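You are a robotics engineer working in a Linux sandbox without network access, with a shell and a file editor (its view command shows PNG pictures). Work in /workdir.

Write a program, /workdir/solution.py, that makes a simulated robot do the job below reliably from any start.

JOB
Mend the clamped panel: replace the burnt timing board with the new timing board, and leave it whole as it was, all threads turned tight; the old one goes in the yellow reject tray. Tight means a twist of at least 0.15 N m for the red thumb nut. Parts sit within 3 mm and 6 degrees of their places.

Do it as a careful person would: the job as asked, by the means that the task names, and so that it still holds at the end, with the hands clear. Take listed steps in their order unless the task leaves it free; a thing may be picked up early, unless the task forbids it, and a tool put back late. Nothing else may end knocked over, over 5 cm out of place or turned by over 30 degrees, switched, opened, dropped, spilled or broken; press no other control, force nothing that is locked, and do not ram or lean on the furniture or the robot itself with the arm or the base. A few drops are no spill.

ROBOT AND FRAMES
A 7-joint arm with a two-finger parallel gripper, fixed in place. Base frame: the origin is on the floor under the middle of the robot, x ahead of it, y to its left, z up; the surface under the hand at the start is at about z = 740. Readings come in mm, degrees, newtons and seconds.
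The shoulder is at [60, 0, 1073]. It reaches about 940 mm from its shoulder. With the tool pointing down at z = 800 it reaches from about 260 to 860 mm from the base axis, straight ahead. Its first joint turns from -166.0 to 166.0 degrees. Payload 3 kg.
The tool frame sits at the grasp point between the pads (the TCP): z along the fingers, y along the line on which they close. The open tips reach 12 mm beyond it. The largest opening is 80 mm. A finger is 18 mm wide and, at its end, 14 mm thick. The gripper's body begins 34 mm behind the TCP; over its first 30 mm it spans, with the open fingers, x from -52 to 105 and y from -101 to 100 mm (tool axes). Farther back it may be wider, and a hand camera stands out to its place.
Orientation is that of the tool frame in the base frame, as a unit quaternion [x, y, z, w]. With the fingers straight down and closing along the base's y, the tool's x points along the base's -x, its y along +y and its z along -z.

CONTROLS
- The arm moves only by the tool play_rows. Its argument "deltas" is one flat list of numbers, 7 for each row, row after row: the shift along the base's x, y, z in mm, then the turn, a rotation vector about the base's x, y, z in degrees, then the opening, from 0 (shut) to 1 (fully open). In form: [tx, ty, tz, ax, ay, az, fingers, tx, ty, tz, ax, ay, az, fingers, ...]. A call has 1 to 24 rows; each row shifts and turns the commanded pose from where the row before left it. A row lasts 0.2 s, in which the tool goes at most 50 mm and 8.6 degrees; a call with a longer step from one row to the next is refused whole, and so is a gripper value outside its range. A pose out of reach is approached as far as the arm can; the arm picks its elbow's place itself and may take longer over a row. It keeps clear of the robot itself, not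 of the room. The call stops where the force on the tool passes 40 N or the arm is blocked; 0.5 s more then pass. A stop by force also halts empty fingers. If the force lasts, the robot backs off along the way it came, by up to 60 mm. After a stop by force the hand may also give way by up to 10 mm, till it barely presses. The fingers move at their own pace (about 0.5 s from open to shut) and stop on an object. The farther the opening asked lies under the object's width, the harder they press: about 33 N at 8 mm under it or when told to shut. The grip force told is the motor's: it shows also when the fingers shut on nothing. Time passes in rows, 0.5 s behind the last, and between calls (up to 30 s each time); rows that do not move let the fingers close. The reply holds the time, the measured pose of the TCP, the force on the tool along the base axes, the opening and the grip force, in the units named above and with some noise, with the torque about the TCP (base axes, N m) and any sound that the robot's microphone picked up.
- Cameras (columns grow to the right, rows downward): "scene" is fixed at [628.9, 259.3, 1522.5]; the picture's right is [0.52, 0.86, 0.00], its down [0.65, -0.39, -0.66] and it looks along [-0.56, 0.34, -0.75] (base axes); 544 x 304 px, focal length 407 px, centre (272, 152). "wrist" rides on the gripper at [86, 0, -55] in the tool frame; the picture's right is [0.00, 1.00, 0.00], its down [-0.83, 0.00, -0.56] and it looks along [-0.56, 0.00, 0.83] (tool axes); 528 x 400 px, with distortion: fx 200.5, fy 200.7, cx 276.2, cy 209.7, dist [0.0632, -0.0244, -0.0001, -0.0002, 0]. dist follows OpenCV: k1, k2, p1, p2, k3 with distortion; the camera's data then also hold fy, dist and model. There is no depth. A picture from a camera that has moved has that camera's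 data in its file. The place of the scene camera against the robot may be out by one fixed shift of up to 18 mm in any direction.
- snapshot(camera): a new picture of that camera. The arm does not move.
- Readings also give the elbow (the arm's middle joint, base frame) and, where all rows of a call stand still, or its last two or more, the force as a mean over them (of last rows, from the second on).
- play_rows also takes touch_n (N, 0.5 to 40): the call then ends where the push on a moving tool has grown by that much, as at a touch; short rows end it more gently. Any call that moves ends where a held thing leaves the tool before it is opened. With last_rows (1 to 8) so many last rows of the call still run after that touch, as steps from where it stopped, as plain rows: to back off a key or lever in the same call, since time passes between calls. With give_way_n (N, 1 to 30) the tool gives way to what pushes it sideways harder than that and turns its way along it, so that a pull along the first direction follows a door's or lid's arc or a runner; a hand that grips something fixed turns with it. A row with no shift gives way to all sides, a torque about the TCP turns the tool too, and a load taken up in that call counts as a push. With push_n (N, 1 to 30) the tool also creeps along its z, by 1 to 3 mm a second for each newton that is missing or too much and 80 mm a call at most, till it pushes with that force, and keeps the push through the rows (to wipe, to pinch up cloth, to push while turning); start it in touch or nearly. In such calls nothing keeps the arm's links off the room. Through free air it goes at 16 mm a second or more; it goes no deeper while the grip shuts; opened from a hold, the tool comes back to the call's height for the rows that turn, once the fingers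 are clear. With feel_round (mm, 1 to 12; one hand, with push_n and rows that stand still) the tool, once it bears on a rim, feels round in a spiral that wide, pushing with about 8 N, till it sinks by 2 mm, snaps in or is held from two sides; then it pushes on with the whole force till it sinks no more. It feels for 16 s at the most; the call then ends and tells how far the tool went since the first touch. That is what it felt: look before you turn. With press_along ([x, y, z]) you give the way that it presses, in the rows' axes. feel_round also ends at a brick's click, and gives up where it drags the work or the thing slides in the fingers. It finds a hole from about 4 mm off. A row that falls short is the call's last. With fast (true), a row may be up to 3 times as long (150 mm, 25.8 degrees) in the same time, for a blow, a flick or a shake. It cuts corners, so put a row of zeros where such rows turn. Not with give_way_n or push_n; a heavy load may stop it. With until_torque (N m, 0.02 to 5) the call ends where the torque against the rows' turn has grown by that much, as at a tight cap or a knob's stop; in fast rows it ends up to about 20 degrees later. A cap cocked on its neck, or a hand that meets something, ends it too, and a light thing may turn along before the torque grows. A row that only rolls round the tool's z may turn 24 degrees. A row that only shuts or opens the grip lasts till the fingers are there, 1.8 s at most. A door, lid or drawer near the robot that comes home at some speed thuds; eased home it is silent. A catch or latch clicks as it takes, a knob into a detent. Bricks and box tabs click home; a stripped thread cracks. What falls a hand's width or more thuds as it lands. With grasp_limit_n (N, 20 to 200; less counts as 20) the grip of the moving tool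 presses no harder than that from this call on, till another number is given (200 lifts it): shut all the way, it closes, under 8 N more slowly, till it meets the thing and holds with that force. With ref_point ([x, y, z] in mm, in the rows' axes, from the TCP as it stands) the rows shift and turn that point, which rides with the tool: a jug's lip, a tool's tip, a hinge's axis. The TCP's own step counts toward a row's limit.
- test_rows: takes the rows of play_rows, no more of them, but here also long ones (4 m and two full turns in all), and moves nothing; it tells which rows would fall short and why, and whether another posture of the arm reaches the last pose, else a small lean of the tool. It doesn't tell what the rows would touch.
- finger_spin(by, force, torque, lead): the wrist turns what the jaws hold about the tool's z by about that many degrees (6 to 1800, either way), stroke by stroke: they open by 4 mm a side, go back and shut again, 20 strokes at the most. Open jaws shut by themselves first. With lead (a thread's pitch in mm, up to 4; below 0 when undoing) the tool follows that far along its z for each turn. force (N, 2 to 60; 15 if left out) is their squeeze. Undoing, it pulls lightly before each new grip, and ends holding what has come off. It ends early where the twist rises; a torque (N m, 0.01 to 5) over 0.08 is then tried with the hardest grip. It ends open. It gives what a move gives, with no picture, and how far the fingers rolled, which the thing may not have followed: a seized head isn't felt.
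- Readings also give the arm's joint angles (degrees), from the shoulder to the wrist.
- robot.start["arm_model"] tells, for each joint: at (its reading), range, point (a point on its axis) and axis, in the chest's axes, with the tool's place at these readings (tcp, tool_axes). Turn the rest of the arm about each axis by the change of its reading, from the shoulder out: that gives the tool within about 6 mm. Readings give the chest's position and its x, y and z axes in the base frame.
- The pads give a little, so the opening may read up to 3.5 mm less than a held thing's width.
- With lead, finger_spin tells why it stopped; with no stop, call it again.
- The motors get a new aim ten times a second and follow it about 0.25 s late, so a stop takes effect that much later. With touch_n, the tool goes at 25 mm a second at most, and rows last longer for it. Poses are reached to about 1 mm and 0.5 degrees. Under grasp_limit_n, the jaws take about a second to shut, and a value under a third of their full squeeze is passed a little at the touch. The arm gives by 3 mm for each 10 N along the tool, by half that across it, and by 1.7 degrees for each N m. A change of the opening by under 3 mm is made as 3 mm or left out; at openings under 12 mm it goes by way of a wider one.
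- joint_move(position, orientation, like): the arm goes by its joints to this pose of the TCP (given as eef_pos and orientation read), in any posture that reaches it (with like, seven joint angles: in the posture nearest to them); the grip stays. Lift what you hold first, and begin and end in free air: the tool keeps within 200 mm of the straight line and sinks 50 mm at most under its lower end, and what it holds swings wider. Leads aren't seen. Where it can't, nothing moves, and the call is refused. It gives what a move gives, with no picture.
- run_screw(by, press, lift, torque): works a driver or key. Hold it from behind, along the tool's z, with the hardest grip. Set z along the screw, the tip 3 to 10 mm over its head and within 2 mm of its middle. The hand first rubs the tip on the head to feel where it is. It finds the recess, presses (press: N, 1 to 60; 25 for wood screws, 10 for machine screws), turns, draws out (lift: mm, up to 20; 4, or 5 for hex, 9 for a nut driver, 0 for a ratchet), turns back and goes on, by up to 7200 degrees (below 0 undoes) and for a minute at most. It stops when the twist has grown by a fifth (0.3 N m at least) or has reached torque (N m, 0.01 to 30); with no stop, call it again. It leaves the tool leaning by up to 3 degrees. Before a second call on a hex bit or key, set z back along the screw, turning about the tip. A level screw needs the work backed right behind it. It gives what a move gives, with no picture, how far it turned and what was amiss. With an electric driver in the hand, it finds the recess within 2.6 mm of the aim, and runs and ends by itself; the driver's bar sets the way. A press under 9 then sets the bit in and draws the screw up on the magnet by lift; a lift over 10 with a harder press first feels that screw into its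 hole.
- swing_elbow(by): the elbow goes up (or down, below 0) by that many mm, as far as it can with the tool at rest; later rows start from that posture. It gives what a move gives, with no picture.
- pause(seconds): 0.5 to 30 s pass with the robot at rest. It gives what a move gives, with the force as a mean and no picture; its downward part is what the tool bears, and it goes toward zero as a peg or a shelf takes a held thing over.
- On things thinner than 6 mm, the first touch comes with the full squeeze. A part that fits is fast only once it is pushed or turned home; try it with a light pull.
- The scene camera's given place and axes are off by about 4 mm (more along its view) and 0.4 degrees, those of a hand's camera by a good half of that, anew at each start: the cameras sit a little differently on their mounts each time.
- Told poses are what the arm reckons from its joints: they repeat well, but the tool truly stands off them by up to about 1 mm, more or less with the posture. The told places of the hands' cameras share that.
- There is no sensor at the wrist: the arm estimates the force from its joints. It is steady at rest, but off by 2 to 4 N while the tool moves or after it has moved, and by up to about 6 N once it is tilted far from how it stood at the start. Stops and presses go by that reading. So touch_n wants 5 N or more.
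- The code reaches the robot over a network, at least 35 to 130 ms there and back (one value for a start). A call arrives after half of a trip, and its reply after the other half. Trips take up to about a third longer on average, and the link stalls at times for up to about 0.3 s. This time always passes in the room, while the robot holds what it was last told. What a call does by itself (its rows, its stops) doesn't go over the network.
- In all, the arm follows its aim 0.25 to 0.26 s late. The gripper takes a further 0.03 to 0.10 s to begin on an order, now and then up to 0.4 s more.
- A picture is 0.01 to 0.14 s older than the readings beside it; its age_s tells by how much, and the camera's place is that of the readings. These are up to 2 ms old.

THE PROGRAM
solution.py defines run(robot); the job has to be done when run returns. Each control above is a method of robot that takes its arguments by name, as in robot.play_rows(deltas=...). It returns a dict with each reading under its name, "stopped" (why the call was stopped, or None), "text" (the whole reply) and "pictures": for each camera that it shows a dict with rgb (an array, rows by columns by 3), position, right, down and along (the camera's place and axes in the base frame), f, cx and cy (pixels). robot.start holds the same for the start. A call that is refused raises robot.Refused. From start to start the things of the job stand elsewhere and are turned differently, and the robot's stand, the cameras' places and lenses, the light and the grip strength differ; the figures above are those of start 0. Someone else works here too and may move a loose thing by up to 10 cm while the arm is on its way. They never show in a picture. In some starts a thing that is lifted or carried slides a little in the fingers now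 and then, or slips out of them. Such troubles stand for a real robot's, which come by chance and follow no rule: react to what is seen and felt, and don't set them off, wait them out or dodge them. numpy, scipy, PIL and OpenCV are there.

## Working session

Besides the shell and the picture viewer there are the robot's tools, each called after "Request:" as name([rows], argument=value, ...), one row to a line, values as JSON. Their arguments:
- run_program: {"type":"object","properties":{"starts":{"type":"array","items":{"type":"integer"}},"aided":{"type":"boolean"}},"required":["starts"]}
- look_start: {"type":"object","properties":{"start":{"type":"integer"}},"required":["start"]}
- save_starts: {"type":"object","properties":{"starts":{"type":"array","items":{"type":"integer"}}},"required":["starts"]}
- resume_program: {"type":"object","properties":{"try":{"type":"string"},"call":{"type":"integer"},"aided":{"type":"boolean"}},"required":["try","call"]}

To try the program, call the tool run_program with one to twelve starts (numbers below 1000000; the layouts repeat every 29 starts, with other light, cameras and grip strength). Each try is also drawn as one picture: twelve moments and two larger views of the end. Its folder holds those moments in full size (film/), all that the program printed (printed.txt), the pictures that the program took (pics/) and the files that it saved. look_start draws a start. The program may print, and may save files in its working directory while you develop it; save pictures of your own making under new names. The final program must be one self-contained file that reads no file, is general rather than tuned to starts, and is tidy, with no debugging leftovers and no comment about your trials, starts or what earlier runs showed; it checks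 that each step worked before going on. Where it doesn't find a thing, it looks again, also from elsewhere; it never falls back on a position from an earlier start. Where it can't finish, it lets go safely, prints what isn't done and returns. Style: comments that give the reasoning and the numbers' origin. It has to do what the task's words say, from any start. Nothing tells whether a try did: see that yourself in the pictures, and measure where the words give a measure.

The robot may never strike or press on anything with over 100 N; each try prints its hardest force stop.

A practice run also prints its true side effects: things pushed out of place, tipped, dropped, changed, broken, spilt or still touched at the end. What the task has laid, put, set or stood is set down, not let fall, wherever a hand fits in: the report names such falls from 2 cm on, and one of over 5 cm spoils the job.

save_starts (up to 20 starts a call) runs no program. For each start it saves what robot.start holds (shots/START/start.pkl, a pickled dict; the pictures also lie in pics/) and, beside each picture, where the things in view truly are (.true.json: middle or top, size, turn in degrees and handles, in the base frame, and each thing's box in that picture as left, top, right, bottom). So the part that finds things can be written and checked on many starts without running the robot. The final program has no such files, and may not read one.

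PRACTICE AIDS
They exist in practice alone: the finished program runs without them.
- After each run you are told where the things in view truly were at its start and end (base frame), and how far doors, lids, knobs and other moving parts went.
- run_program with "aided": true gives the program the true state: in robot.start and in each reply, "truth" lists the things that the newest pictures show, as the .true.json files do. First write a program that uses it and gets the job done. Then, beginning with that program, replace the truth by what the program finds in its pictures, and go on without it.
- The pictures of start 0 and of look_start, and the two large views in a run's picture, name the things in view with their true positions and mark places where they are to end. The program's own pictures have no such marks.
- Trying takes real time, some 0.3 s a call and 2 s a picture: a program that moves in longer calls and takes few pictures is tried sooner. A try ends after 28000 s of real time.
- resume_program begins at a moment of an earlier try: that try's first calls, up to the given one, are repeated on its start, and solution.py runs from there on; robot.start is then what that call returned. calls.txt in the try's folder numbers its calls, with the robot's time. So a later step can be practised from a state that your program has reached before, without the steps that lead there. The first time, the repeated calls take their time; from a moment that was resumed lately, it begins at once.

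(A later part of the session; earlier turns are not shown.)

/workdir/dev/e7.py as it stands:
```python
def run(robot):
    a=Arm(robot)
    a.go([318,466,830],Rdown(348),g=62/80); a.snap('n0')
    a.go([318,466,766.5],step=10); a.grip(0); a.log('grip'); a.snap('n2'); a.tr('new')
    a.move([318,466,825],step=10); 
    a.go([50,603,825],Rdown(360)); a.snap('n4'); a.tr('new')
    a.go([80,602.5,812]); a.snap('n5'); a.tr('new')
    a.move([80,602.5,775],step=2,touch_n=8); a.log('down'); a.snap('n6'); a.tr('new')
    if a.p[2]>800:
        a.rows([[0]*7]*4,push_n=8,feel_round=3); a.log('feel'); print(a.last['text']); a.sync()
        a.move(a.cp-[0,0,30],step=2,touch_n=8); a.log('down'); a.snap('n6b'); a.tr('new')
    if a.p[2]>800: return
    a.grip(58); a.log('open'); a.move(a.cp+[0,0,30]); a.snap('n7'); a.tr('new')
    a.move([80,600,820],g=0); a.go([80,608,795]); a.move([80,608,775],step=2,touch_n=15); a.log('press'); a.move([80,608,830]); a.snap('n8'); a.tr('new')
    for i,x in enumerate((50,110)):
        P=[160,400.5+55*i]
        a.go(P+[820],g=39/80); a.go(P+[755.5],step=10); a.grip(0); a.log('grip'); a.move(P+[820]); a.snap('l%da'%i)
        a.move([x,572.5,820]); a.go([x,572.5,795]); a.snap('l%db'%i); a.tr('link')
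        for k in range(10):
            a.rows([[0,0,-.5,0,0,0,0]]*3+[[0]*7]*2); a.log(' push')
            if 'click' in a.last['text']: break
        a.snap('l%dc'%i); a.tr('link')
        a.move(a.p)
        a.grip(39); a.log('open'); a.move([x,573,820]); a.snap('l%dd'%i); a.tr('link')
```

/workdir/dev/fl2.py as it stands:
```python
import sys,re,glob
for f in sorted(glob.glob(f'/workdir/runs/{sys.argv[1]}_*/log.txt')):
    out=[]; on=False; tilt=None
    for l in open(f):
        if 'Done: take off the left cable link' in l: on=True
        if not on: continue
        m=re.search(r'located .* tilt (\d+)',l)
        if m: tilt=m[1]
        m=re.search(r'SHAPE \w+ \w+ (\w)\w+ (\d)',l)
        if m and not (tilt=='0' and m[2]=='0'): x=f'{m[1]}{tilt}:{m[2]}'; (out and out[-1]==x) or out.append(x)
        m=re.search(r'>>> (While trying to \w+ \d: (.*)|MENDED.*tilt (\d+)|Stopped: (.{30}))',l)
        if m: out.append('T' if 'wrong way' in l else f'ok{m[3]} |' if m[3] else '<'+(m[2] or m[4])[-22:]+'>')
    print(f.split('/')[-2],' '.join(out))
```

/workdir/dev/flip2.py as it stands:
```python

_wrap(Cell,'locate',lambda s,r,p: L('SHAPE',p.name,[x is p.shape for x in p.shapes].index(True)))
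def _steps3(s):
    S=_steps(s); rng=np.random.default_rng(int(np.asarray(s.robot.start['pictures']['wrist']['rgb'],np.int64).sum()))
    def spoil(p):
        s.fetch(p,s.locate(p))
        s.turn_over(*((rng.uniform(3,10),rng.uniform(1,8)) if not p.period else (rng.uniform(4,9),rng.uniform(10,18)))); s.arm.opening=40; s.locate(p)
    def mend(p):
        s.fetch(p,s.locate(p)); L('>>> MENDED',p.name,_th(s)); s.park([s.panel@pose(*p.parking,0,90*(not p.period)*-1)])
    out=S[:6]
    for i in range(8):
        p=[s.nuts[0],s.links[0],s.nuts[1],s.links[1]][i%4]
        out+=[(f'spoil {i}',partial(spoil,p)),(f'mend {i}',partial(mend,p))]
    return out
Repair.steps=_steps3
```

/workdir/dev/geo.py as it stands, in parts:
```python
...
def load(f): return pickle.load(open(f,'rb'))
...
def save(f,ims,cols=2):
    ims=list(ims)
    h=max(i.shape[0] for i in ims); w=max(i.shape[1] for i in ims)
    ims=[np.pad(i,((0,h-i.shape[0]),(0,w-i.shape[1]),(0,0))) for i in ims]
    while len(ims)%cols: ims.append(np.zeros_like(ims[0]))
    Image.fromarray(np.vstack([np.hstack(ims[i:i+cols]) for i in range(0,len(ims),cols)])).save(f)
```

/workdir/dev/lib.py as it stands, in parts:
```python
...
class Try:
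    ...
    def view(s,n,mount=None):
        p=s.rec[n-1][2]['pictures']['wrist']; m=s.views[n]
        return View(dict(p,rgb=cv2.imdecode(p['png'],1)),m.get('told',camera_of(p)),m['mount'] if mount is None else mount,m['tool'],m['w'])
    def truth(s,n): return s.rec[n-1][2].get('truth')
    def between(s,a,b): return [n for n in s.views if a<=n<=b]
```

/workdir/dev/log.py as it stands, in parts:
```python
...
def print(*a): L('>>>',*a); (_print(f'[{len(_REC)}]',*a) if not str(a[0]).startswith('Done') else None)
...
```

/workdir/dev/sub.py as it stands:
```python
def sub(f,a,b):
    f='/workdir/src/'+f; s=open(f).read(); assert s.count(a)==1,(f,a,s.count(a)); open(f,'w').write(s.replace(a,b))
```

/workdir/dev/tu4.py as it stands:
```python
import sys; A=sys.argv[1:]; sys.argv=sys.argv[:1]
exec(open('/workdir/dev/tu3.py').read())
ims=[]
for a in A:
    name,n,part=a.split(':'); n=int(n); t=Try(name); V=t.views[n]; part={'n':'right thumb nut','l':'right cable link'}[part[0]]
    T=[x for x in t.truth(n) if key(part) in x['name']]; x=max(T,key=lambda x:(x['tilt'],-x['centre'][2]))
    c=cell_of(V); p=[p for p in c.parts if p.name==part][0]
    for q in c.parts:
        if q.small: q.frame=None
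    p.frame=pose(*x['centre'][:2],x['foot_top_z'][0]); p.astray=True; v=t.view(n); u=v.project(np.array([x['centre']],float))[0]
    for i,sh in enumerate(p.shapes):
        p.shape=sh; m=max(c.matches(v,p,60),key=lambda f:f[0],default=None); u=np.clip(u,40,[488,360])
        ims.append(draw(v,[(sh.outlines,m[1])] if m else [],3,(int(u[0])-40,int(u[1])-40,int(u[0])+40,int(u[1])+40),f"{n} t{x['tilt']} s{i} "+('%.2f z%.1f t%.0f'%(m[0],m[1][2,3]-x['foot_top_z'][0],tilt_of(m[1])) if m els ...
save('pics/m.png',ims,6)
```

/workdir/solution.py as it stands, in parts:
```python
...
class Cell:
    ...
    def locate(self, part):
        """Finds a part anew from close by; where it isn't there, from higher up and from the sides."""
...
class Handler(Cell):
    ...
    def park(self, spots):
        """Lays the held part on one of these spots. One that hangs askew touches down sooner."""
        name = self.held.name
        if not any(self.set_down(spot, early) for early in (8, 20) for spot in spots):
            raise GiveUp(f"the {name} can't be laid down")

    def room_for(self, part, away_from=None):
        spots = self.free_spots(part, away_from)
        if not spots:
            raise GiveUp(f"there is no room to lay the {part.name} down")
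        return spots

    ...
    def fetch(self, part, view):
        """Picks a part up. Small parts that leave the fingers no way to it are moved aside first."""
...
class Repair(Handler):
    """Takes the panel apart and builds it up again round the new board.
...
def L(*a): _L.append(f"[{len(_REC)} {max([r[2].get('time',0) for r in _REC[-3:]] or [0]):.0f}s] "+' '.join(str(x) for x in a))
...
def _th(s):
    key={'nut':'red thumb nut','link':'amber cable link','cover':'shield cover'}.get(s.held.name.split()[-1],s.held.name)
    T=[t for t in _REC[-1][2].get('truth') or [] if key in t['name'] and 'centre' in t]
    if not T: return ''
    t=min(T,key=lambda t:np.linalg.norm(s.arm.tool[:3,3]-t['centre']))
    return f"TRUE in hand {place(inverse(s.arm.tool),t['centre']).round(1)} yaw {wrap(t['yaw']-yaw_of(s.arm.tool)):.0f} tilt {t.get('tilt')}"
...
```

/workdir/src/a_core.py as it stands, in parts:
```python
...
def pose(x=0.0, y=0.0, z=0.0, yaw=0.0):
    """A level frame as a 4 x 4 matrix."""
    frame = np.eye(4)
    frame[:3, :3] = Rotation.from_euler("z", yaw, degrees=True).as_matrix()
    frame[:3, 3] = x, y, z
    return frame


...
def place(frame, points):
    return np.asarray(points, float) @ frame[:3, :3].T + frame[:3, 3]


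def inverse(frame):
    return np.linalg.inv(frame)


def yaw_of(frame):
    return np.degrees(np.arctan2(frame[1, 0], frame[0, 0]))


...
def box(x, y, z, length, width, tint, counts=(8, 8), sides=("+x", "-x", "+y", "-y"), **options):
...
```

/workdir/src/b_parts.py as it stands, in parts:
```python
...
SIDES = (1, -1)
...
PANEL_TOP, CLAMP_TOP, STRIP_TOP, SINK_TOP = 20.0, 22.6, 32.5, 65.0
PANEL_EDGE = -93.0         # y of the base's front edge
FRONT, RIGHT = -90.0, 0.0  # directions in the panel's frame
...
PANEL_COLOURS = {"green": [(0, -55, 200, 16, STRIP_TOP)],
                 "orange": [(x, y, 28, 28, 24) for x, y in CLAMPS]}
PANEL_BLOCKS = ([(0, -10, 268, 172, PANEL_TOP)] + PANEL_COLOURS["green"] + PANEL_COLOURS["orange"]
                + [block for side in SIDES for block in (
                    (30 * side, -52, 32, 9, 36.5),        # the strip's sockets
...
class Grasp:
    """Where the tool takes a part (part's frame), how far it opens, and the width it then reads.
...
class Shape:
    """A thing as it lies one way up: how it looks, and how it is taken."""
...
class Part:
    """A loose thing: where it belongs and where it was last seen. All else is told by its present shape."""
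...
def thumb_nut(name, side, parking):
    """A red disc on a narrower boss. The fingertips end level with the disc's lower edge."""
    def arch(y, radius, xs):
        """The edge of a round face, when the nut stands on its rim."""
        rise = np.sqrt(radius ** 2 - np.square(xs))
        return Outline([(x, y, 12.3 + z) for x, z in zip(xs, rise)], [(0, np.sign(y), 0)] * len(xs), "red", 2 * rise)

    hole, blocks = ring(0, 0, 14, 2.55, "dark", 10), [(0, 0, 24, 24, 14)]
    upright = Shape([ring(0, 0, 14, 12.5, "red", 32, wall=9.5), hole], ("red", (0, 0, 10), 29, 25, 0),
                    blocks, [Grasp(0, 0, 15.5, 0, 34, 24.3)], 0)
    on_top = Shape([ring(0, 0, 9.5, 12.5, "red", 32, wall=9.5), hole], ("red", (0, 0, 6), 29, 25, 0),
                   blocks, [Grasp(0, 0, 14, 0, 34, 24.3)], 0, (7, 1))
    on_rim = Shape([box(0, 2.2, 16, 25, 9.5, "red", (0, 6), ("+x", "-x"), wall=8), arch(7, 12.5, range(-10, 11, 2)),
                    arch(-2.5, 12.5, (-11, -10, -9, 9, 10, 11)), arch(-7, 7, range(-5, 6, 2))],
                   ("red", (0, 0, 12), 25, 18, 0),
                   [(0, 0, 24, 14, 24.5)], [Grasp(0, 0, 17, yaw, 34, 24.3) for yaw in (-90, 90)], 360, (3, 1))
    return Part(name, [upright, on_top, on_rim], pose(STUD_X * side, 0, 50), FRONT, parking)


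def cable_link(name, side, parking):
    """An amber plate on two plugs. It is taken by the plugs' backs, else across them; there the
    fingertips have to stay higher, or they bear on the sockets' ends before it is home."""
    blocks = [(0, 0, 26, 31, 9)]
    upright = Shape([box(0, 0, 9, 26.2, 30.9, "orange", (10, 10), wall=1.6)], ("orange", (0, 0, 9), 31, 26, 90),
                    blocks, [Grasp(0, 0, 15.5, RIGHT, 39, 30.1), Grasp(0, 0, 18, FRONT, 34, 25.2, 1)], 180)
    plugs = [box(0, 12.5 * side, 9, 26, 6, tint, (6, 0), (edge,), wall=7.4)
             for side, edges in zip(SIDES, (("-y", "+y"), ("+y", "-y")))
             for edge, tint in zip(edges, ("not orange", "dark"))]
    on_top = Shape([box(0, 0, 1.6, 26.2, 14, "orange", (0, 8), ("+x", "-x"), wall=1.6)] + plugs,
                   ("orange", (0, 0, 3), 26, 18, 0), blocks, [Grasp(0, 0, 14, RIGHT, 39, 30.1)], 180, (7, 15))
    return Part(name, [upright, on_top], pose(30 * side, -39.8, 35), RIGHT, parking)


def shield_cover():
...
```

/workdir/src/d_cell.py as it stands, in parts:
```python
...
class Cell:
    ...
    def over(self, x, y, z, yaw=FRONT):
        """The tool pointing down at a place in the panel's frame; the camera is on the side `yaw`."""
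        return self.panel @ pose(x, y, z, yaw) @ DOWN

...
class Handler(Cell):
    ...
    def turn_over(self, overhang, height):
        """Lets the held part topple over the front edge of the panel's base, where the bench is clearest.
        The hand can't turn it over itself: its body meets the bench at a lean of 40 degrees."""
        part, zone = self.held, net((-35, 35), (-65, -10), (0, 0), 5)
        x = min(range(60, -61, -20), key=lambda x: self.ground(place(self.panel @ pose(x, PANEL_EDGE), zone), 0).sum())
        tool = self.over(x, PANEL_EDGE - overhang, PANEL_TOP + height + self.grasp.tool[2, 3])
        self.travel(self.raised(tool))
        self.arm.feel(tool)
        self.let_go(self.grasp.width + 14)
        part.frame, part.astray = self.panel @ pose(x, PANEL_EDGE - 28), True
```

View /workdir/pics/m.png

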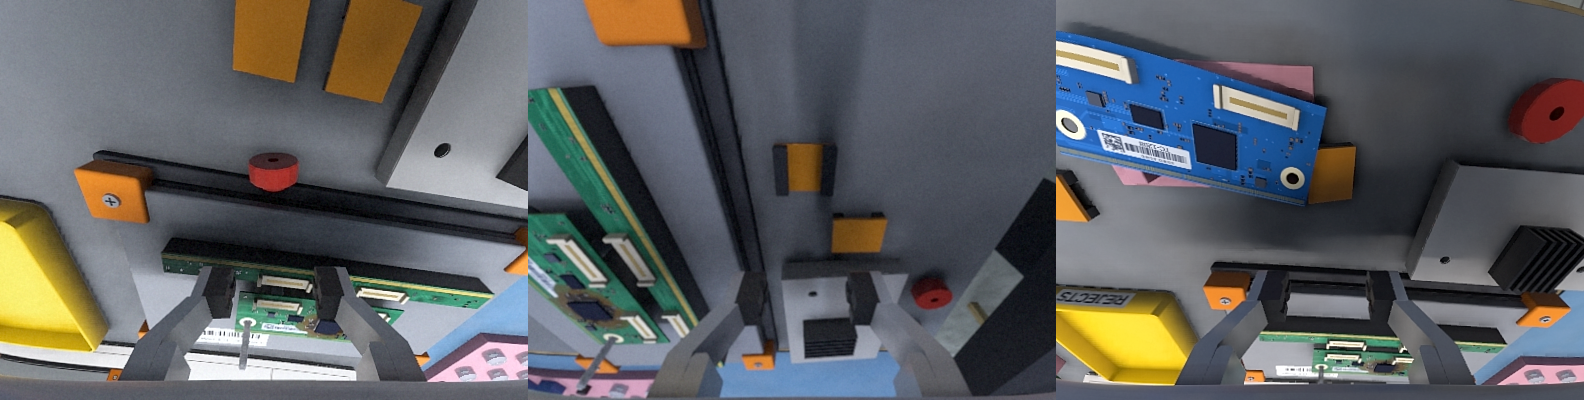

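```bash
cd /workdir && grep -E 'located|feel short' runs/047_start176/log.txt | tail -4 | cut -c1-200; echo; grep -E 'located|feel short' runs/047_start177/log.txt | tail -4 | cut -c1-200; echo; python - <<'E'
exec(open('/workdir/dev/lib.py').read())
t=Try('047_start177')
for n in t.between(255,315):
    T=[x for x in t.truth(n) or [] if x['name']=='new timing board']; V=t.views[n]; print(n,T and T[0]['centre'],place(inverse(V['panel']),V['tool'][:3,3]).round(),V['held'])
print(place(inverse(V['panel']),[364,433,761]))
E
grep -E '^\[(2[89].|30.|31[0-2]) ' runs/047_start177/log.txt | grep -v "  fit" | cut -c1-150 | head -20
```

```text
[659 942s]    feel short 3.1 p [517.  408.2 760.7] F [-1.9, 0.1, 6.0]
[664 949s] located left thumb nut [  46.69 -109.64   -1.76 -169.9     2.39] | est-true [ 1.26  1.35 -0.64] true yaw -34.0 tilt 90
[666 951s] located left thumb nut [  46.7  -109.47   -1.66 -169.17    2.36] | est-true [ 1.38  1.46 -0.54] true yaw -34.0 tilt 90
[671 957s]    feel short 3.4 p [516.7 408.5 760.7] F [-2.4, 1.5, -0.7]

[528 782s]    feel short 5.0 p [240.7 480.4 761.2] F [0.6, -0.2, 2.0]
[533 788s] located left cable link [  60.37 -133.81   -0.63   -1.41    3.45] | est-true [-0.46 -0.2   1.06] true yaw -2.0 tilt 180
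[535 790s] located left cable link [  60.3  -133.71   -0.69   -1.51    3.53] | est-true [-0.52 -0.09  1.01] true yaw -2.0 tilt 180
[540 796s]    feel short 5.5 p [240.5 481.  760.9] F [0.4, 0.0, 2.5]

255 [364.0, 433.0, 761.0] [ 66. -95.  53.] None
257 [364.0, 433.0, 761.0] [  65. -138.   49.] None
262 [364.0, 433.0, 761.0] [  65. -137.   15.] right thumb nut
269 [364.0, 433.0, 761.0] [ -23. -163.   52.] None
271 [364.0, 433.0, 761.0] [  19. -164.   50.] None
276 [364.0, 433.0, 761.0] [  19. -164.   16.] right cable link
283 [364.0, 433.0, 761.0] [ 60. -79. 159.] None
285 [364.0, 433.0, 761.0] [ 77. -99.  55.] None
287 [364.0, 433.0, 761.0] [ 79. -98.  55.] None
289 [364.0, 433.0, 761.0] [  -0. -125.  190.] None
291 [364.0, 433.0, 761.0] [  57. -123.   52.] None
293 [364.0, 433.0, 761.0] [  54. -187.   53.] None
295 [364.0, 433.0, 761.0] [  13. -230.   52.] None
297 [364.0, 433.0, 761.0] [  54. -232.   51.] None
304 [364.0, 433.0, 761.0] [  55. -232.   16.] left cable link
312 [371.0, 434.0, 761.0] [ 79. -98.  54.] None
314 [371.0, 434.0, 761.0] [  50. -130.   50.] None
[ 183.71 -180.53   19.89]
[285 449s] located right cable link [  52.26 -129.72   -3.43   49.57    9.79] | est-true [ 0.7   1.7  -1.78] true yaw 50.0 tilt 180
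[285 449s] SHAPE right cable link 1
[285 449s] >>> Done: spoil 1
[287 452s] located right cable link [  52.27 -130.22   -3.63   49.47    9.86] | est-true [ 0.7   1.2  -1.98] true yaw 50.0 tilt 180
[287 452s] SHAPE right cable link 1
[289 454s] spots left cable link [[98.0, -202.0], [16.0, -206.0]]
[295 462s] located left cable link [  54.83 -231.96   -0.52   -2.46    0.48] | est-true [0.17 0.38 1.05] true yaw -2.0 tilt 0
[295 462s] SHAPE left cable link 0
[301 468s]    settled [-0.1  0.6 -0.3  0.1 -0.1 -0.1] j3 20.1
[302 469s]    feel short 0.2 p [235.1 381.5 757. ] F [-0.2, 0.0, 1.4]
[304 470s] holds left cable link g 0  tilt 0 w 30.2 in [ 0.5  0.3 15.7] sight [ 1.   0.3 15.8 -0.1  0.6] TRUE in hand [-0.2  0.5 13. ] yaw 0 tilt 0
[307 479s]    feel short 0.6 p [278.6 411.3 757.4] F [-2.0, 0.0, 1.8]
[312 489s] located right cable link [  52.07 -130.1    -3.56   49.39    9.93] | est-true [ 0.5   1.32 -1.91] true yaw 50.0 tilt 180
[312 489s] SHAPE right cable link 1
```

```bash
cd /workdir && python - <<'E'
exec(open('dev/sub.py').read())
sub('b_parts.py','''PANEL_BLOCKS = ([(0, -10, 268, 172, PANEL_TOP)] + PANEL_COLOURS["green"] + PANEL_COLOURS["orange"]
''','''PANEL_BLOCKS = ([(0, -10, 268, 172, PANEL_TOP), (0, -10, 268, 182, 8.5)]  # the base and its foot
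                + PANEL_COLOURS["green"] + PANEL_COLOURS["orange"]
''')
sub('b_parts.py','''                   [(0, 0, 24, 14, 24.5)], [Grasp(0, 0, 17, yaw, 34, 24.3) for yaw in (-90, 90)], 360, (3, 1))
''','''                   [(0, 0, 24, 14, 24.5)],
                   [Grasp(0, y, 21.5, 90 * side, 34, 24.3, abs(y) / 7) for y in (0, 7, -4) for side in SIDES]
                   + [Grasp(x, 0, 21.5, yaw, 26, 13.5, 2) for x in (5, -5) for yaw in (0, 180)], 360, (3, 1))
''')
sub('b_parts.py','''                   ("orange", (0, 0, 3), 26, 18, 0), blocks, [Grasp(0, 0, 14, RIGHT, 39, 30.1)], 180, (7, 15))
''','''                   ("orange", (0, 0, 3), 26, 18, 0), blocks,
                   [Grasp(0, 0, 14, RIGHT, 39, 30.1)] + [Grasp(0, 10 * side, 14, FRONT, 34, 25.2, 1) for side in SIDES],
                   180, (7, 15))
''')
sub('d_cell.py','''        tool = self.over(x, PANEL_EDGE - overhang, PANEL_TOP + height + self.grasp.tool[2, 3])
''','''        turn = FRONT - yaw_of(self.grasp.tool)
        tool = self.panel @ pose(x, PANEL_EDGE - overhang, PANEL_TOP + height, turn) @ self.grasp.tool
''')
E
python - <<'E'
exec(open('/workdir/dev/lib.py').read())
t=Try('047_start178'); print(list(t.views)[-7:]); n=list(t.views)[-4]; print([x for x in t.truth(n) if 'link' in x['name']], place(inverse(t.views[n]['panel']),[91,495,753]))
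E
python dev/tu4.py $(python - <<'E'
import pickle
v=list(pickle.load(open('/workdir/runs/047_start178/rec.pkl','rb'))['views'])[-6:]
print(' '.join(f'047_start178:{n}:l' for n in v))
E
)
```

```text
[398, 400, 402, 404, 407, 409, 411]
[{'name': 'amber cable link', 'centre': [91.0, 495.0, 753.0], 'size': [26.0, 31.0, 9.0], 'yaw': 130.0, 'tilt': 90, 'foot_top_z': [740.0, 766.0]}, {'name': 'amber cable link', 'centre': [47.0, 448.0, 744.0], 'size': [26.0, 31.0, 9.0], 'yaw': 180.0, 'tilt': 0, 'foot_top_z': [740.0, 749.0]}] [  61.09 -118.56   12.  ]
```

View /workdir/pics/m.png

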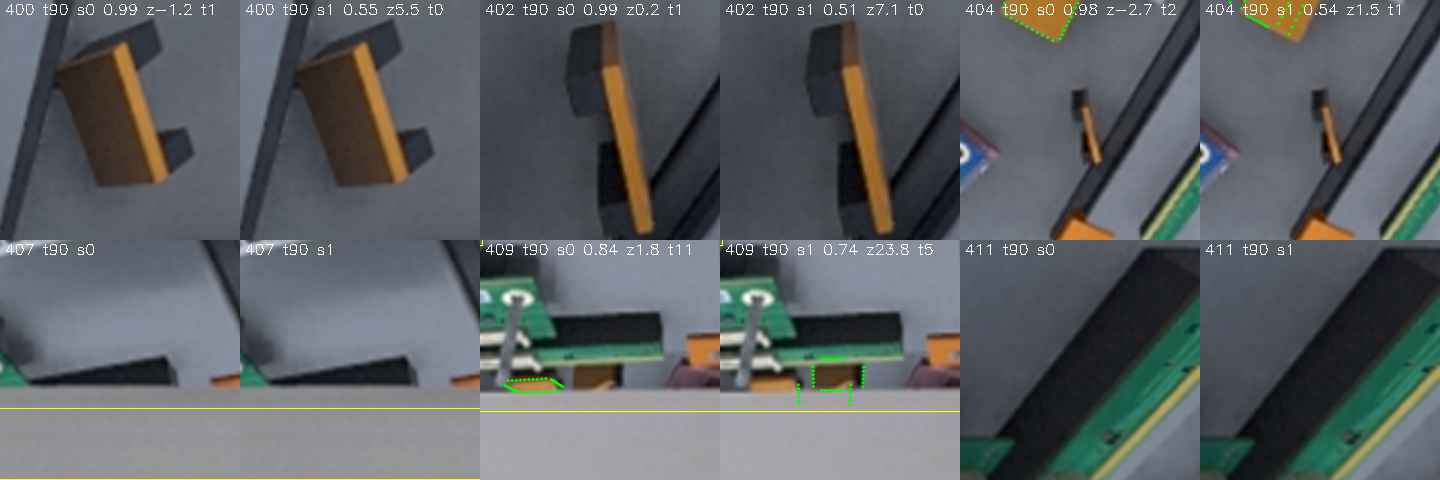

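```bash
cd /workdir && python - <<'E'
exec(open('dev/sub.py').read())
sub('b_parts.py','''    return Part(name, [upright, on_top], pose(30 * side, -39.8, 35), RIGHT, parking)
''','''    ends = [box(-1, 12.5 * side, 26, 7, 6, "dark", (4, 3), ("-x", edge), wall=26) for side, edge in zip(SIDES, ("+y", "-y"))]
    on_edge = Shape([box(3.5, 0, 26, 2, 31, "orange", (0, 10), ("+x",), wall=26),
                     box(3.5, 0, 26, 2, 14, "orange", (0, 6), ("-x",), wall=26)] + ends,
                    ("orange", (3.5, 0, 16), 31, 10, 90), [(0, 0, 9, 31, 26)],
                    [Grasp(0, 0, 22, yaw, 39, 30.1) for yaw in (0, 180)], 360, (3, 1))
    return Part(name, [upright, on_top, on_edge], pose(30 * side, -39.8, 35), RIGHT, parking)
''')
s=open('dev/tu4.py').read().replace("        if q.small: q.frame=None","        if q.small and q is not p and q.frame is not None and np.linalg.norm(q.frame[:2,3]-x['centre'][:2])<15: q.frame=None").replace("save('pics/m.png',ims,6)","save('pics/m.png',ims[2::3] if os.environ.get('S') else ims,6)")
open('dev/tu4.py','w').write(s)
E
grep -hn "FLIP link.*-> 9[01]" runs/045_start174/log.txt runs/046_start176/log.txt | cut -c1-14 | tr '\n' ' '; S=1 python dev/tu4.py 047_start178:400:l 047_start178:402:l 047_start178:404:l $(grep -h "FLIP link.*-> 9[01]" runs/045_start174/log.txt runs/045_start176/log.txt | sed 's/^\[\([0-9]*\).*/045_start174:\1:l/') $(grep -h "FLIP link.*-> 9[01]" runs/046_start176/log.txt | sed 's/^\[\([0-9]*\).*/046_start176:\1:l/')
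```

```text
175:[512 716s] 113:[272 409s] 
```

View /workdir/pics/m.png

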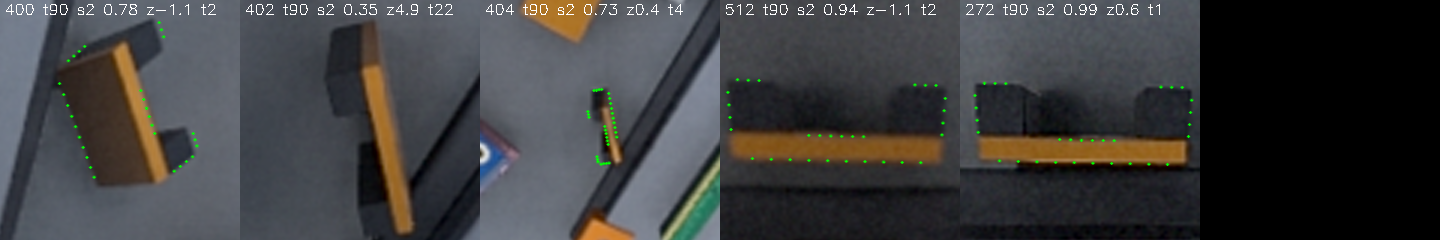

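```bash
cd /workdir && python - <<'E'
exec(open('dev/sub.py').read())
sub('b_parts.py','box(3.5, 0, 26, 2, 31, "orange"','box(3, 0, 26, 3, 31, "orange"')
sub('b_parts.py','box(3.5, 0, 26, 2, 14, "orange"','box(3, 0, 26, 3, 14, "orange"')
sub('b_parts.py','("orange", (3.5, 0, 16), 31, 10, 90)','("orange", (3, 0, 16), 31, 10, 90)')
s=open('dev/flip2.py').read()
s=s.replace("(rng.uniform(3,10),rng.uniform(1,8)) if not p.period else (rng.uniform(4,9),rng.uniform(10,18))","(rng.uniform(5,11),rng.uniform(1,10)) if not p.period else (rng.uniform(3,12),rng.uniform(3,22))")
s=s.replace("s.fetch(p,s.locate(p)); L('>>> MENDED',p.name,_th(s)); s.park([s.panel@pose(*p.parking,0,90*(not p.period)*-1)])","s.fetch(p,s.locate(p)); L('>>> MENDED',p.name,_th(s)); s.park(s.room_for(p))")
s=s.replace("range(8)","range(10)").replace("[s.nuts[0],s.links[0],s.nuts[1],s.links[1]][i%4]","[s.nuts[0],s.links[0],s.nuts[1],s.links[1]][rng.integers(4)]")
s+='''
_att2=Repair.attempt
def _att3(s,name,step):
    try: _att2(s,name,step)
    except GiveUp as e:
        if not name.startswith(('spoil','mend')) or s.held: raise
        L('>>> Stopped: %s                               '%e); raise
Repair.attempt=_att3
'''
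open('dev/flip2.py','w').write(s)
E
cat > dev/mkf.sh <<'E'
cd /workdir; dev/mk.sh 2>/dev/null; cat dev/flip2.py >> solution.py; sed -i 's/^def print(\*a): L(.>>>.,\*a); .*/def print(*a): L(">>>",*a)/' solution.py; python -c "import ast;ast.parse(open('/workdir/solution.py').read())"
E
bash dev/mkf.sh
```

```text
(no output)
```

Request:
run_program(starts=[180,181,182,183,184,185], aided=true)

```text
start 180: the program ran to its end; ended at 452 s after 298 calls; force stops 0; side effects: none; picture: runs/048_start180/film.png
truly, at the start (base frame, mm): new timing board middle [330.0, 550.0, 761.0], turned -6.0 degrees; shield cover middle [80.0, 691.0, 789.0], turned 0.0 degrees; amber cable link middle [50.0, 673.0, 780.0], turned 0.0 degrees; amber cable link middle [110.0, 673.0, 780.0], turned 0.0 degrees; red thumb nut middle [33.0, 713.0, 797.0], turned 0.0 degrees; red thumb nut middle [127.0, 713.0, 797.0], turned 0.0 degrees; yellow reject tray top [320.0, 733.0, 744.0], turned -180.0 degrees; board rest middle [330.0, 550.0, 749.0], turned -6.0 degrees; yellow reject tray middle [320.0, 733.0, 751.0], turned 0.0 degrees; clear lens middle [-138.0, 768.0, 755.0], turned -180.0 degrees
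truly, at the end (base frame, mm): new timing board middle [330.0, 550.0, 761.0], turned -6.0 degrees; shield cover middle [6.0, 552.0, 755.0], turned 0.0 degrees; amber cable link middle [138.0, 549.0, 744.0], turned 0.0 degrees; amber cable link middle [140.0, 595.0, 744.0], turned 90.0 degrees; red thumb nut middle [-19.0, 487.0, 747.0], turned -46.0 degrees; red thumb nut middle [41.0, 487.0, 747.0], turned -39.0 degrees; burnt timing board middle [80.0, 703.0, 775.0], turned 0.0 degrees; yellow reject tray top [320.0, 733.0, 744.0], turned -180.0 degrees; board rest middle [330.0, 550.0, 749.0], turned -6.0 degrees; yellow reject tray middle [320.0, 733.0, 751.0], turned 0.0 degrees; clear lens middle [-138.0, 768.0, 755.0], turned -180.0 degrees; clear lens middle [-138.0, 813.0, 755.0], turned -180.0 degrees; timing board leaflet middle [194.0, 975.0, 873.0], turned -5.0 degrees; clear lens middle [-182.0, 768.0, 755.0], turned -180.0 degrees; push rivet middle [-138.0, 858.0, 751.0], turned -180.0 degrees; small brown carton left wall middle [530.0, 623.0, 748.0], turned to 2.0 degrees (shut 90.0, open 0.0)
truly, parts that move: small brown carton left bottom flap turns from 90 (shut) to 0 (open) degrees: 0 at the start, 0 to 0 on the way, 0 at the end; small brown carton left wall turns from 90 (shut) to 0 (open) degrees: 2 at the start, 2 to 2 on the way, 2 at the end; small brown carton left top flap turns from 90 (shut) to 0 (open) degrees: 0 at the start, 0 to 0 on the way, 0 at the end; small brown carton front bottom flap turns from 90 (shut) to 0 (open) degrees: 0 at the start, 0 to 0 on the way, 0 at the end; small brown carton front top flap turns from 90 (shut) to 0 (open) degrees: 0 at the start, 0 to 0 on the way, 0 at the end
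end

start 181: the program ran to its end; ended at 592 s after 379 calls; force stops 0; side effects: none; picture: runs/048_start181/film.png
truly, at the start (base frame, mm): new timing board middle [271.0, 522.0, 761.0], turned 31.0 degrees; shield cover middle [30.0, 641.0, 789.0], turned 0.0 degrees; amber cable link middle [0.0, 623.0, 780.0], turned 0.0 degrees; amber cable link middle [60.0, 623.0, 780.0], turned 0.0 degrees; red thumb nut middle [-17.0, 663.0, 797.0], turned 0.0 degrees; red thumb nut middle [77.0, 663.0, 797.0], turned 0.0 degrees; yellow reject tray top [270.0, 683.0, 744.0], turned 180.0 degrees
truly, at the end (base frame, mm): new timing board middle [271.0, 522.0, 761.0], turned 31.0 degrees; shield cover middle [-44.0, 503.0, 755.0], turned 0.0 degrees; amber cable link middle [88.0, 499.0, 744.0], turned 0.0 degrees; amber cable link middle [86.0, 543.0, 744.0], turned 110.0 degrees; red thumb nut middle [-71.0, 437.0, 747.0], turned -38.0 degrees; red thumb nut middle [-10.0, 437.0, 747.0], turned -41.0 degrees; burnt timing board middle [30.0, 653.0, 775.0], turned 0.0 degrees; yellow reject tray top [270.0, 683.0, 744.0], turned 180.0 degrees; board rest middle [271.0, 522.0, 749.0], turned 31.0 degrees; yellow reject tray middle [270.0, 683.0, 751.0], turned 0.0 degrees; clear lens middle [-188.0, 718.0, 755.0], turned 180.0 degrees; timing board leaflet middle [173.0, 889.0, 873.0], turned -1.0 degrees; clear lens middle [-188.0, 763.0, 755.0], turned 180.0 degrees; clear lens middle [-232.0, 718.0, 755.0], turned 180.0 degrees; push rivet middle [-188.0, 808.0, 751.0], turned 180.0 degrees; clear lens middle [-232.0, 763.0, 755.0], turned 180.0 degrees
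truly, parts that move: small brown carton left bottom flap turns from 90 (shut) to 0 (open) degrees: 0 at the start, 0 to 0 on the way, 0 at the end; small brown carton left wall turns from 90 (shut) to 0 (open) degrees: 2 at the start, 2 to 2 on the way, 2 at the end; small brown carton left top flap turns from 90 (shut) to 0 (open) degrees: 0 at the start, 0 to 0 on the way, 0 at the end; small brown carton front bottom flap turns from 90 (shut) to 0 (open) degrees: 0 at the start, 0 to 0 on the way, 0 at the end; small brown carton front top flap turns from 90 (shut) to 0 (open) degrees: 0 at the start, 0 to 0 on the way, 0 at the end
end

start 182: the program ran to its end; ended at 1259 s after 821 calls; force stops 0; side effects: none; picture: runs/048_start182/film.png
truly, at the start (base frame, mm): new timing board middle [298.0, 551.0, 761.0], turned 2.0 degrees; shield cover middle [30.0, 641.0, 789.0], turned 0.0 degrees; red thumb nut middle [-17.0, 663.0, 797.0], turned 0.0 degrees; red thumb nut middle [77.0, 663.0, 797.0], turned 0.0 degrees; yellow reject tray top [270.0, 683.0, 744.0], turned -180.0 degrees; clear lens middle [-188.0, 718.0, 755.0], turned -180.0 degrees
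truly, at the end (base frame, mm): new timing board middle [298.0, 551.0, 761.0], turned 2.0 degrees; shield cover middle [-43.0, 502.0, 755.0], turned 0.0 degrees; amber cable link middle [90.0, 546.0, 744.0], turned -91.0 degrees; amber cable link middle [49.0, 497.0, 744.0], turned 0.0 degrees; red thumb nut middle [-70.0, 437.0, 747.0], turned -42.0 degrees; red thumb nut middle [-10.0, 436.0, 747.0], turned -10.0 degrees; burnt timing board middle [30.0, 653.0, 775.0], turned 0.0 degrees; yellow reject tray top [270.0, 683.0, 744.0], turned -180.0 degrees; board rest middle [298.0, 551.0, 749.0], turned 2.0 degrees; yellow reject tray middle [270.0, 683.0, 751.0], turned 0.0 degrees; clear lens middle [-188.0, 718.0, 755.0], turned -180.0 degrees; clear lens middle [-188.0, 763.0, 755.0], turned -180.0 degrees; timing board leaflet middle [124.0, 941.0, 873.0], turned 13.0 degrees; small brown carton left wall middle [480.0, 573.0, 748.0], turned to 2.0 degrees (shut 90.0, open 0.0); small brown carton left bottom flap middle [480.0, 493.0, 748.0], turned to 0.0 degrees (shut 90.0, open 0.0); small brown carton left top flap middle [480.0, 653.0, 748.0], turned to 0.0 degrees (shut 90.0, open 0.0)
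truly, parts that move: small brown carton left bottom flap turns from 90 (shut) to 0 (open) degrees: 0 at the start, 0 to 0 on the way, 0 at the end; small brown carton left wall turns from 90 (shut) to 0 (open) degrees: 2 at the start, 2 to 2 on the way, 2 at the end; small brown carton left top flap turns from 90 (shut) to 0 (open) degrees: 0 at the start, 0 to 0 on the way, 0 at the end; small brown carton front bottom flap turns from 90 (shut) to 0 (open) degrees: 0 at the start, 0 to 0 on the way, 0 at the end; small brown carton front top flap turns from 90 (shut) to 0 (open) degrees: 0 at the start, 0 to 0 on the way, 0 at the end
end

start 183: the program ran to its end; ended at 1162 s after 751 calls; force stops 0; side effects: none; picture: runs/048_start183/film.png
truly, at the start (base frame, mm): new timing board middle [399.0, 568.0, 761.0], turned 20.0 degrees; shield cover middle [130.0, 691.0, 789.0], turned 0.0 degrees; red thumb nut middle [83.0, 713.0, 797.0], turned 0.0 degrees; red thumb nut middle [177.0, 713.0, 797.0], turned 0.0 degrees; yellow reject tray top [370.0, 733.0, 744.0], turned -180.0 degrees; board rest middle [399.0, 568.0, 749.0], turned 20.0 degrees; yellow reject tray middle [370.0, 733.0, 751.0], turned 0.0 degrees
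truly, at the end (base frame, mm): new timing board middle [399.0, 568.0, 761.0], turned 20.0 degrees; shield cover middle [56.0, 552.0, 755.0], turned 0.0 degrees; amber cable link middle [255.0, 547.0, 744.0], turned -90.0 degrees; amber cable link middle [144.0, 503.0, 744.0], turned 0.0 degrees; red thumb nut middle [30.0, 486.0, 747.0], turned -23.0 degrees; red thumb nut middle [89.0, 487.0, 747.0], turned 88.0 degrees; burnt timing board middle [130.0, 703.0, 775.0], turned 0.0 degrees; yellow reject tray top [370.0, 733.0, 744.0], turned -180.0 degrees; board rest middle [399.0, 568.0, 749.0], turned 20.0 degrees; clear lens middle [-88.0, 768.0, 755.0], turned -180.0 degrees; clear lens middle [-132.0, 768.0, 755.0], turned -180.0 degrees; yellow reject tray middle [370.0, 733.0, 751.0], turned 0.0 degrees; clear lens middle [-176.0, 768.0, 755.0], turned -180.0 degrees; clear lens middle [-132.0, 813.0, 755.0], turned -180.0 degrees; clear lens middle [-176.0, 813.0, 755.0], turned -180.0 degrees
truly, parts that move: small brown carton left bottom flap turns from 90 (shut) to 0 (open) degrees: 0 at the start, 0 to 0 on the way, 0 at the end; small brown carton left wall turns from 90 (shut) to 0 (open) degrees: 2 at the start, 2 to 2 on the way, 2 at the end; small brown carton left top flap turns from 90 (shut) to 0 (open) degrees: 0 at the start, 0 to 0 on the way, 0 at the end; small brown carton front bottom flap turns from 90 (shut) to 0 (open) degrees: 0 at the start, 0 to 0 on the way, 0 at the end; small brown carton front top flap turns from 90 (shut) to 0 (open) degrees: 0 at the start, 0 to 0 on the way, 0 at the end
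end

start 184: the program ran to its end; ended at 511 s after 343 calls; force stops 0; side effects: none; picture: runs/048_start184/film.png
truly, at the start (base frame, mm): new timing board middle [339.0, 569.0, 761.0], turned -14.0 degrees; shield cover middle [130.0, 691.0, 789.0], turned 0.0 degrees; red thumb nut middle [83.0, 713.0, 797.0], turned 0.0 degrees; red thumb nut middle [177.0, 713.0, 797.0], turned 0.0 degrees; yellow reject tray top [370.0, 733.0, 744.0], turned -180.0 degrees; small brown carton left bottom flap middle [580.0, 543.0, 748.0], turned to 0.0 degrees (shut 90.0, open 0.0); small brown carton front bottom flap middle [615.0, 539.0, 742.0], turned to 0.0 degrees (shut 90.0, open 0.0); board rest middle [339.0, 569.0, 749.0], turned -14.0 degrees
truly, at the end (base frame, mm): new timing board middle [339.0, 569.0, 761.0], turned -14.0 degrees; shield cover middle [75.0, 559.0, 755.0], turned -6.0 degrees; amber cable link middle [174.0, 583.0, 744.0], turned -27.0 degrees; amber cable link middle [171.0, 548.0, 744.0], turned 0.0 degrees; red thumb nut middle [31.0, 487.0, 747.0], turned -42.0 degrees; red thumb nut middle [91.0, 486.0, 747.0], turned -41.0 degrees; burnt timing board middle [130.0, 703.0, 775.0], turned 0.0 degrees; yellow reject tray top [370.0, 733.0, 744.0], turned -180.0 degrees; board rest middle [339.0, 569.0, 749.0], turned -14.0 degrees; yellow reject tray middle [370.0, 733.0, 751.0], turned 0.0 degrees; timing board leaflet middle [248.0, 991.0, 873.0], turned 10.0 degrees; small brown carton left wall middle [580.0, 623.0, 748.0], turned to 2.0 degrees (shut 90.0, open 0.0); small brown carton left bottom flap middle [580.0, 543.0, 748.0], turned to 0.0 degrees (shut 90.0, open 0.0); corner guide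 middle [-88.0, 903.0, 760.0], turned 0.0 degrees; pink parts mat middle [-132.0, 858.0, 745.0], turned 0.0 degrees; small brown carton left top flap middle [580.0, 703.0, 748.0], turned to 0.0 degrees (shut 90.0, open 0.0)
truly, parts that move: small brown carton left bottom flap turns from 90 (shut) to 0 (open) degrees: 0 at the start, 0 to 0 on the way, 0 at the end; small brown carton front bottom flap turns from 90 (shut) to 0 (open) degrees: 0 at the start, 0 to 0 on the way, 0 at the end; small brown carton left wall turns from 90 (shut) to 0 (open) degrees: 2 at the start, 2 to 2 on the way, 2 at the end; small brown carton left top flap turns from 90 (shut) to 0 (open) degrees: 0 at the start, 0 to 0 on the way, 0 at the end; small brown carton front top flap turns from 90 (shut) to 0 (open) degrees: 0 at the start, 0 to 0 on the way, 0 at the end
end

start 185: the program ran to its end; ended at 1227 s after 781 calls; force stops 0; side effects: none; picture: runs/048_start185/film.png
truly, at the start (base frame, mm): new timing board middle [364.0, 583.0, 761.0], turned 5.0 degrees; shield cover middle [80.0, 691.0, 789.0], turned 0.0 degrees; amber cable link middle [50.0, 673.0, 780.0], turned 0.0 degrees; amber cable link middle [110.0, 673.0, 780.0], turned 0.0 degrees; red thumb nut middle [33.0, 713.0, 797.0], turned 0.0 degrees; red thumb nut middle [127.0, 713.0, 797.0], turned 0.0 degrees; yellow reject tray top [320.0, 733.0, 744.0], turned 180.0 degrees; clear lens middle [-182.0, 768.0, 755.0], turned 180.0 degrees; clear lens middle [-138.0, 768.0, 755.0], turned 180.0 degrees; clear lens middle [-226.0, 768.0, 755.0], turned 180.0 degrees; clear lens middle [-182.0, 813.0, 755.0], turned 180.0 degrees; clear lens middle [-138.0, 813.0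, 755.0], turned 180.0 degrees; clear lens middle [-226.0, 813.0, 755.0], turned 180.0 degrees
truly, at the end (base frame, mm): new timing board middle [364.0, 583.0, 761.0], turned 5.0 degrees; shield cover middle [7.0, 552.0, 755.0], turned 0.0 degrees; amber cable link middle [138.0, 549.0, 744.0], turned 90.0 degrees; amber cable link middle [89.0, 548.0, 744.0], turned 23.0 degrees; red thumb nut middle [-19.0, 487.0, 747.0], turned 36.0 degrees; red thumb nut middle [41.0, 487.0, 747.0], turned -110.0 degrees; burnt timing board middle [80.0, 703.0, 775.0], turned 0.0 degrees; yellow reject tray top [320.0, 733.0, 744.0], turned 180.0 degrees; board rest middle [364.0, 583.0, 749.0], turned 5.0 degrees; yellow reject tray middle [320.0, 733.0, 751.0], turned 0.0 degrees; clear lens middle [-138.0, 768.0, 755.0], turned 180.0 degrees; clear lens middle [-138.0, 813.0, 755.0], turned 180.0 degrees; clear lens middle [-182.0, 768.0, 755.0], turned 180.0 degrees; small brown carton left bottom flap middle [530.0, 543.0, 748.0], turned to 0.0 degrees (shut 90.0, open 0.0); small brown carton left wall middle [530.0, 623.0, 748.0], turned to 2.0 degrees (shut 90.0, open 0.0); push rivet middle [-138.0, 858.0, 751.0], turned 180.0 degrees
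truly, parts that move: small brown carton left bottom flap turns from 90 (shut) to 0 (open) degrees: 0 at the start, 0 to 0 on the way, 0 at the end; small brown carton left wall turns from 90 (shut) to 0 (open) degrees: 2 at the start, 2 to 2 on the way, 2 at the end; small brown carton left top flap turns from 90 (shut) to 0 (open) degrees: 0 at the start, 0 to 0 on the way, 0 at the end; small brown carton front bottom flap turns from 90 (shut) to 0 (open) degrees: 0 at the start, 0 to 0 on the way, 0 at the end; small brown carton front top flap turns from 90 (shut) to 0 (open) degrees: 0 at the start, 0 to 0 on the way, 0 at the end
end
```

```bash
cd /workdir && python dev/fl2.py 048 | sed 's/<ame down on something.>/D/g'
```

```text
048_start180 l180:1 < cable link has moved.> l180:1 < cable link has moved.> l180:1 < cable link has moved.> l180:1 < cable link has moved.> l180:1 < cable link has moved.> l180:1 < cable link has moved.> l180:1 < cable link has moved.> <wrong seven times     > <wrong seven times. Not>
048_start181 l180:1 T ok0 | l180:1 D l180:1 D l180:1 D l180:1 D l180:1 D l180:1 D l180:1 D <wrong seven times     > <wrong seven times. Not>
048_start182 l180:1 T ok0 | l180:1 T ok1 | l180:1 T ok0 | l180:1 T ok1 | l180:1 T l21:0 ok22 | l180:1 T ok2 | l180:1 T ok2 | n180:1 T ok0 | l180:1 T ok1 | l180:1 T l180:1 D l180:1 D l180:1 D l180:1 D l180:1 D l180:1 D <wrong seven times     > <wrong seven times. Not>
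048_start183 n90:2 T n180:1 T n17:0 ok18 | l18:0 ok18 | n158:1 T ok0 | l180:1 T ok1 | n180:1 T ok0 | l180:1 T ok0 | l30:0 ok29 | n180:1 T n17:0 ok0 | n180:1 T ok0 | n180:1 T ok0 |
048_start184 l180:1 T D D D D D D <wrong seven times     > <wrong seven times. Not>
048_start185 l161:1 D l161:1 T l21:0 ok21 | l180:1 T ok1 | n180:1 T n90:2 T ok0 | n157:1 n180:1 T ok0 | l180:1 T ok1 | l15:0 ok15 | n180:1 T n17:0 ok17 | n180:1 T ok0 | l180:1 T ok0 | l180:1 T ok0 |
```

```bash
cd /workdir && for s in 180 181 182 184; do grep -E 'located|feel short|moved' runs/048_start$s/log.txt | tail -3 | cut -c1-170; done; grep -B3 moved runs/048_start180/log.txt | tail -4 | cut -c1-150;  python - <<'E'
exec(open('/workdir/dev/lib.py').read())
ims=[]
for s in (180,181,182,184):
    t=Try(f'048_start{s}'); n=list(t.views)[-1]; V=t.views[n]; print(s,place(inverse(V['panel']),V['tool'][:3,3]).round(),round(yaw_of(V['tool'])-yaw_of(V['panel'])),V['w']); ims.append(np.ascontiguousarray((255*(t.view(n).rgb/255)**.7).astype(np.uint8)[60:400,90:450]))
save('pics/m.png',ims,4)
E
```

```text
[292 445s] located right cable link [  59.37 -117.26    0.66   91.51   13.98] | est-true [0.34 0.91 1.45] true yaw 90.0 tilt 180
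[294 447s] located right cable link [  59.14 -117.59    1.09   91.7    13.85] | est-true [0.09 0.58 1.88] true yaw 90.0 tilt 180
[296 449s] >>> While trying to mend 0: the right cable link has moved.
[366 576s] located right cable link [  54.81 -120.03    0.61  111.62   12.88] | est-true [-0.78  0.08  0.82] true yaw 110.0 tilt 180
[368 579s] located right cable link [  55.13 -120.17    0.85  112.32   12.78] | est-true [-0.47 -0.04  1.06] true yaw 110.0 tilt 180
[377 589s]    feel short 13.1 p [ 89.7 545.5 767.3] F [1.1, -2.0, 6.1]
[811 1245s] located left cable link [  60.82 -116.92    1.06   87.72   12.15] | est-true [-0.36  0.97  2.7 ] true yaw -91.0 tilt 180
[813 1248s] located left cable link [  61.02 -116.92    0.55   86.72   12.15] | est-true [-0.16  0.99  2.19] true yaw -91.0 tilt 180
[819 1256s]    feel short 3.9 p [ 88.1 547.  758.8] F [-1.1, 0.1, 2.1]
[331 498s] located left cable link [  43.27 -130.76   -1.06  -27.19    2.  ] | est-true [-0.42 -0.65 -0.25] true yaw -27.0 tilt 0
[333 501s] located left cable link [  43.28 -130.75   -1.13  -27.14    1.85] | est-true [-0.41 -0.65 -0.32] true yaw -27.0 tilt 0
[341 509s]    feel short 8.3 p [174.3 584.2 766.7] F [0.5, -0.7, 2.0]
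[294 447s] SHAPE right cable link 1
[296 449s]       fit 2 n 5 orange d [ 0.06  0.4  -1.1   2.11 -1.42  0.02] q 0.53
[296 449s]       fit 1 n 5 orange d [0. 0. 0. 0. 0. 0.] q 0.00
[296 449s] >>> While trying to mend 0: the right cable link has moved.
180 [  65. -117.   58.] -88 40.2
181 [  60. -117.   58.] -68 40.2
182 [  56. -116.   58.] -93 40.5
184 [  42. -131.   51.] 63 34.4
```

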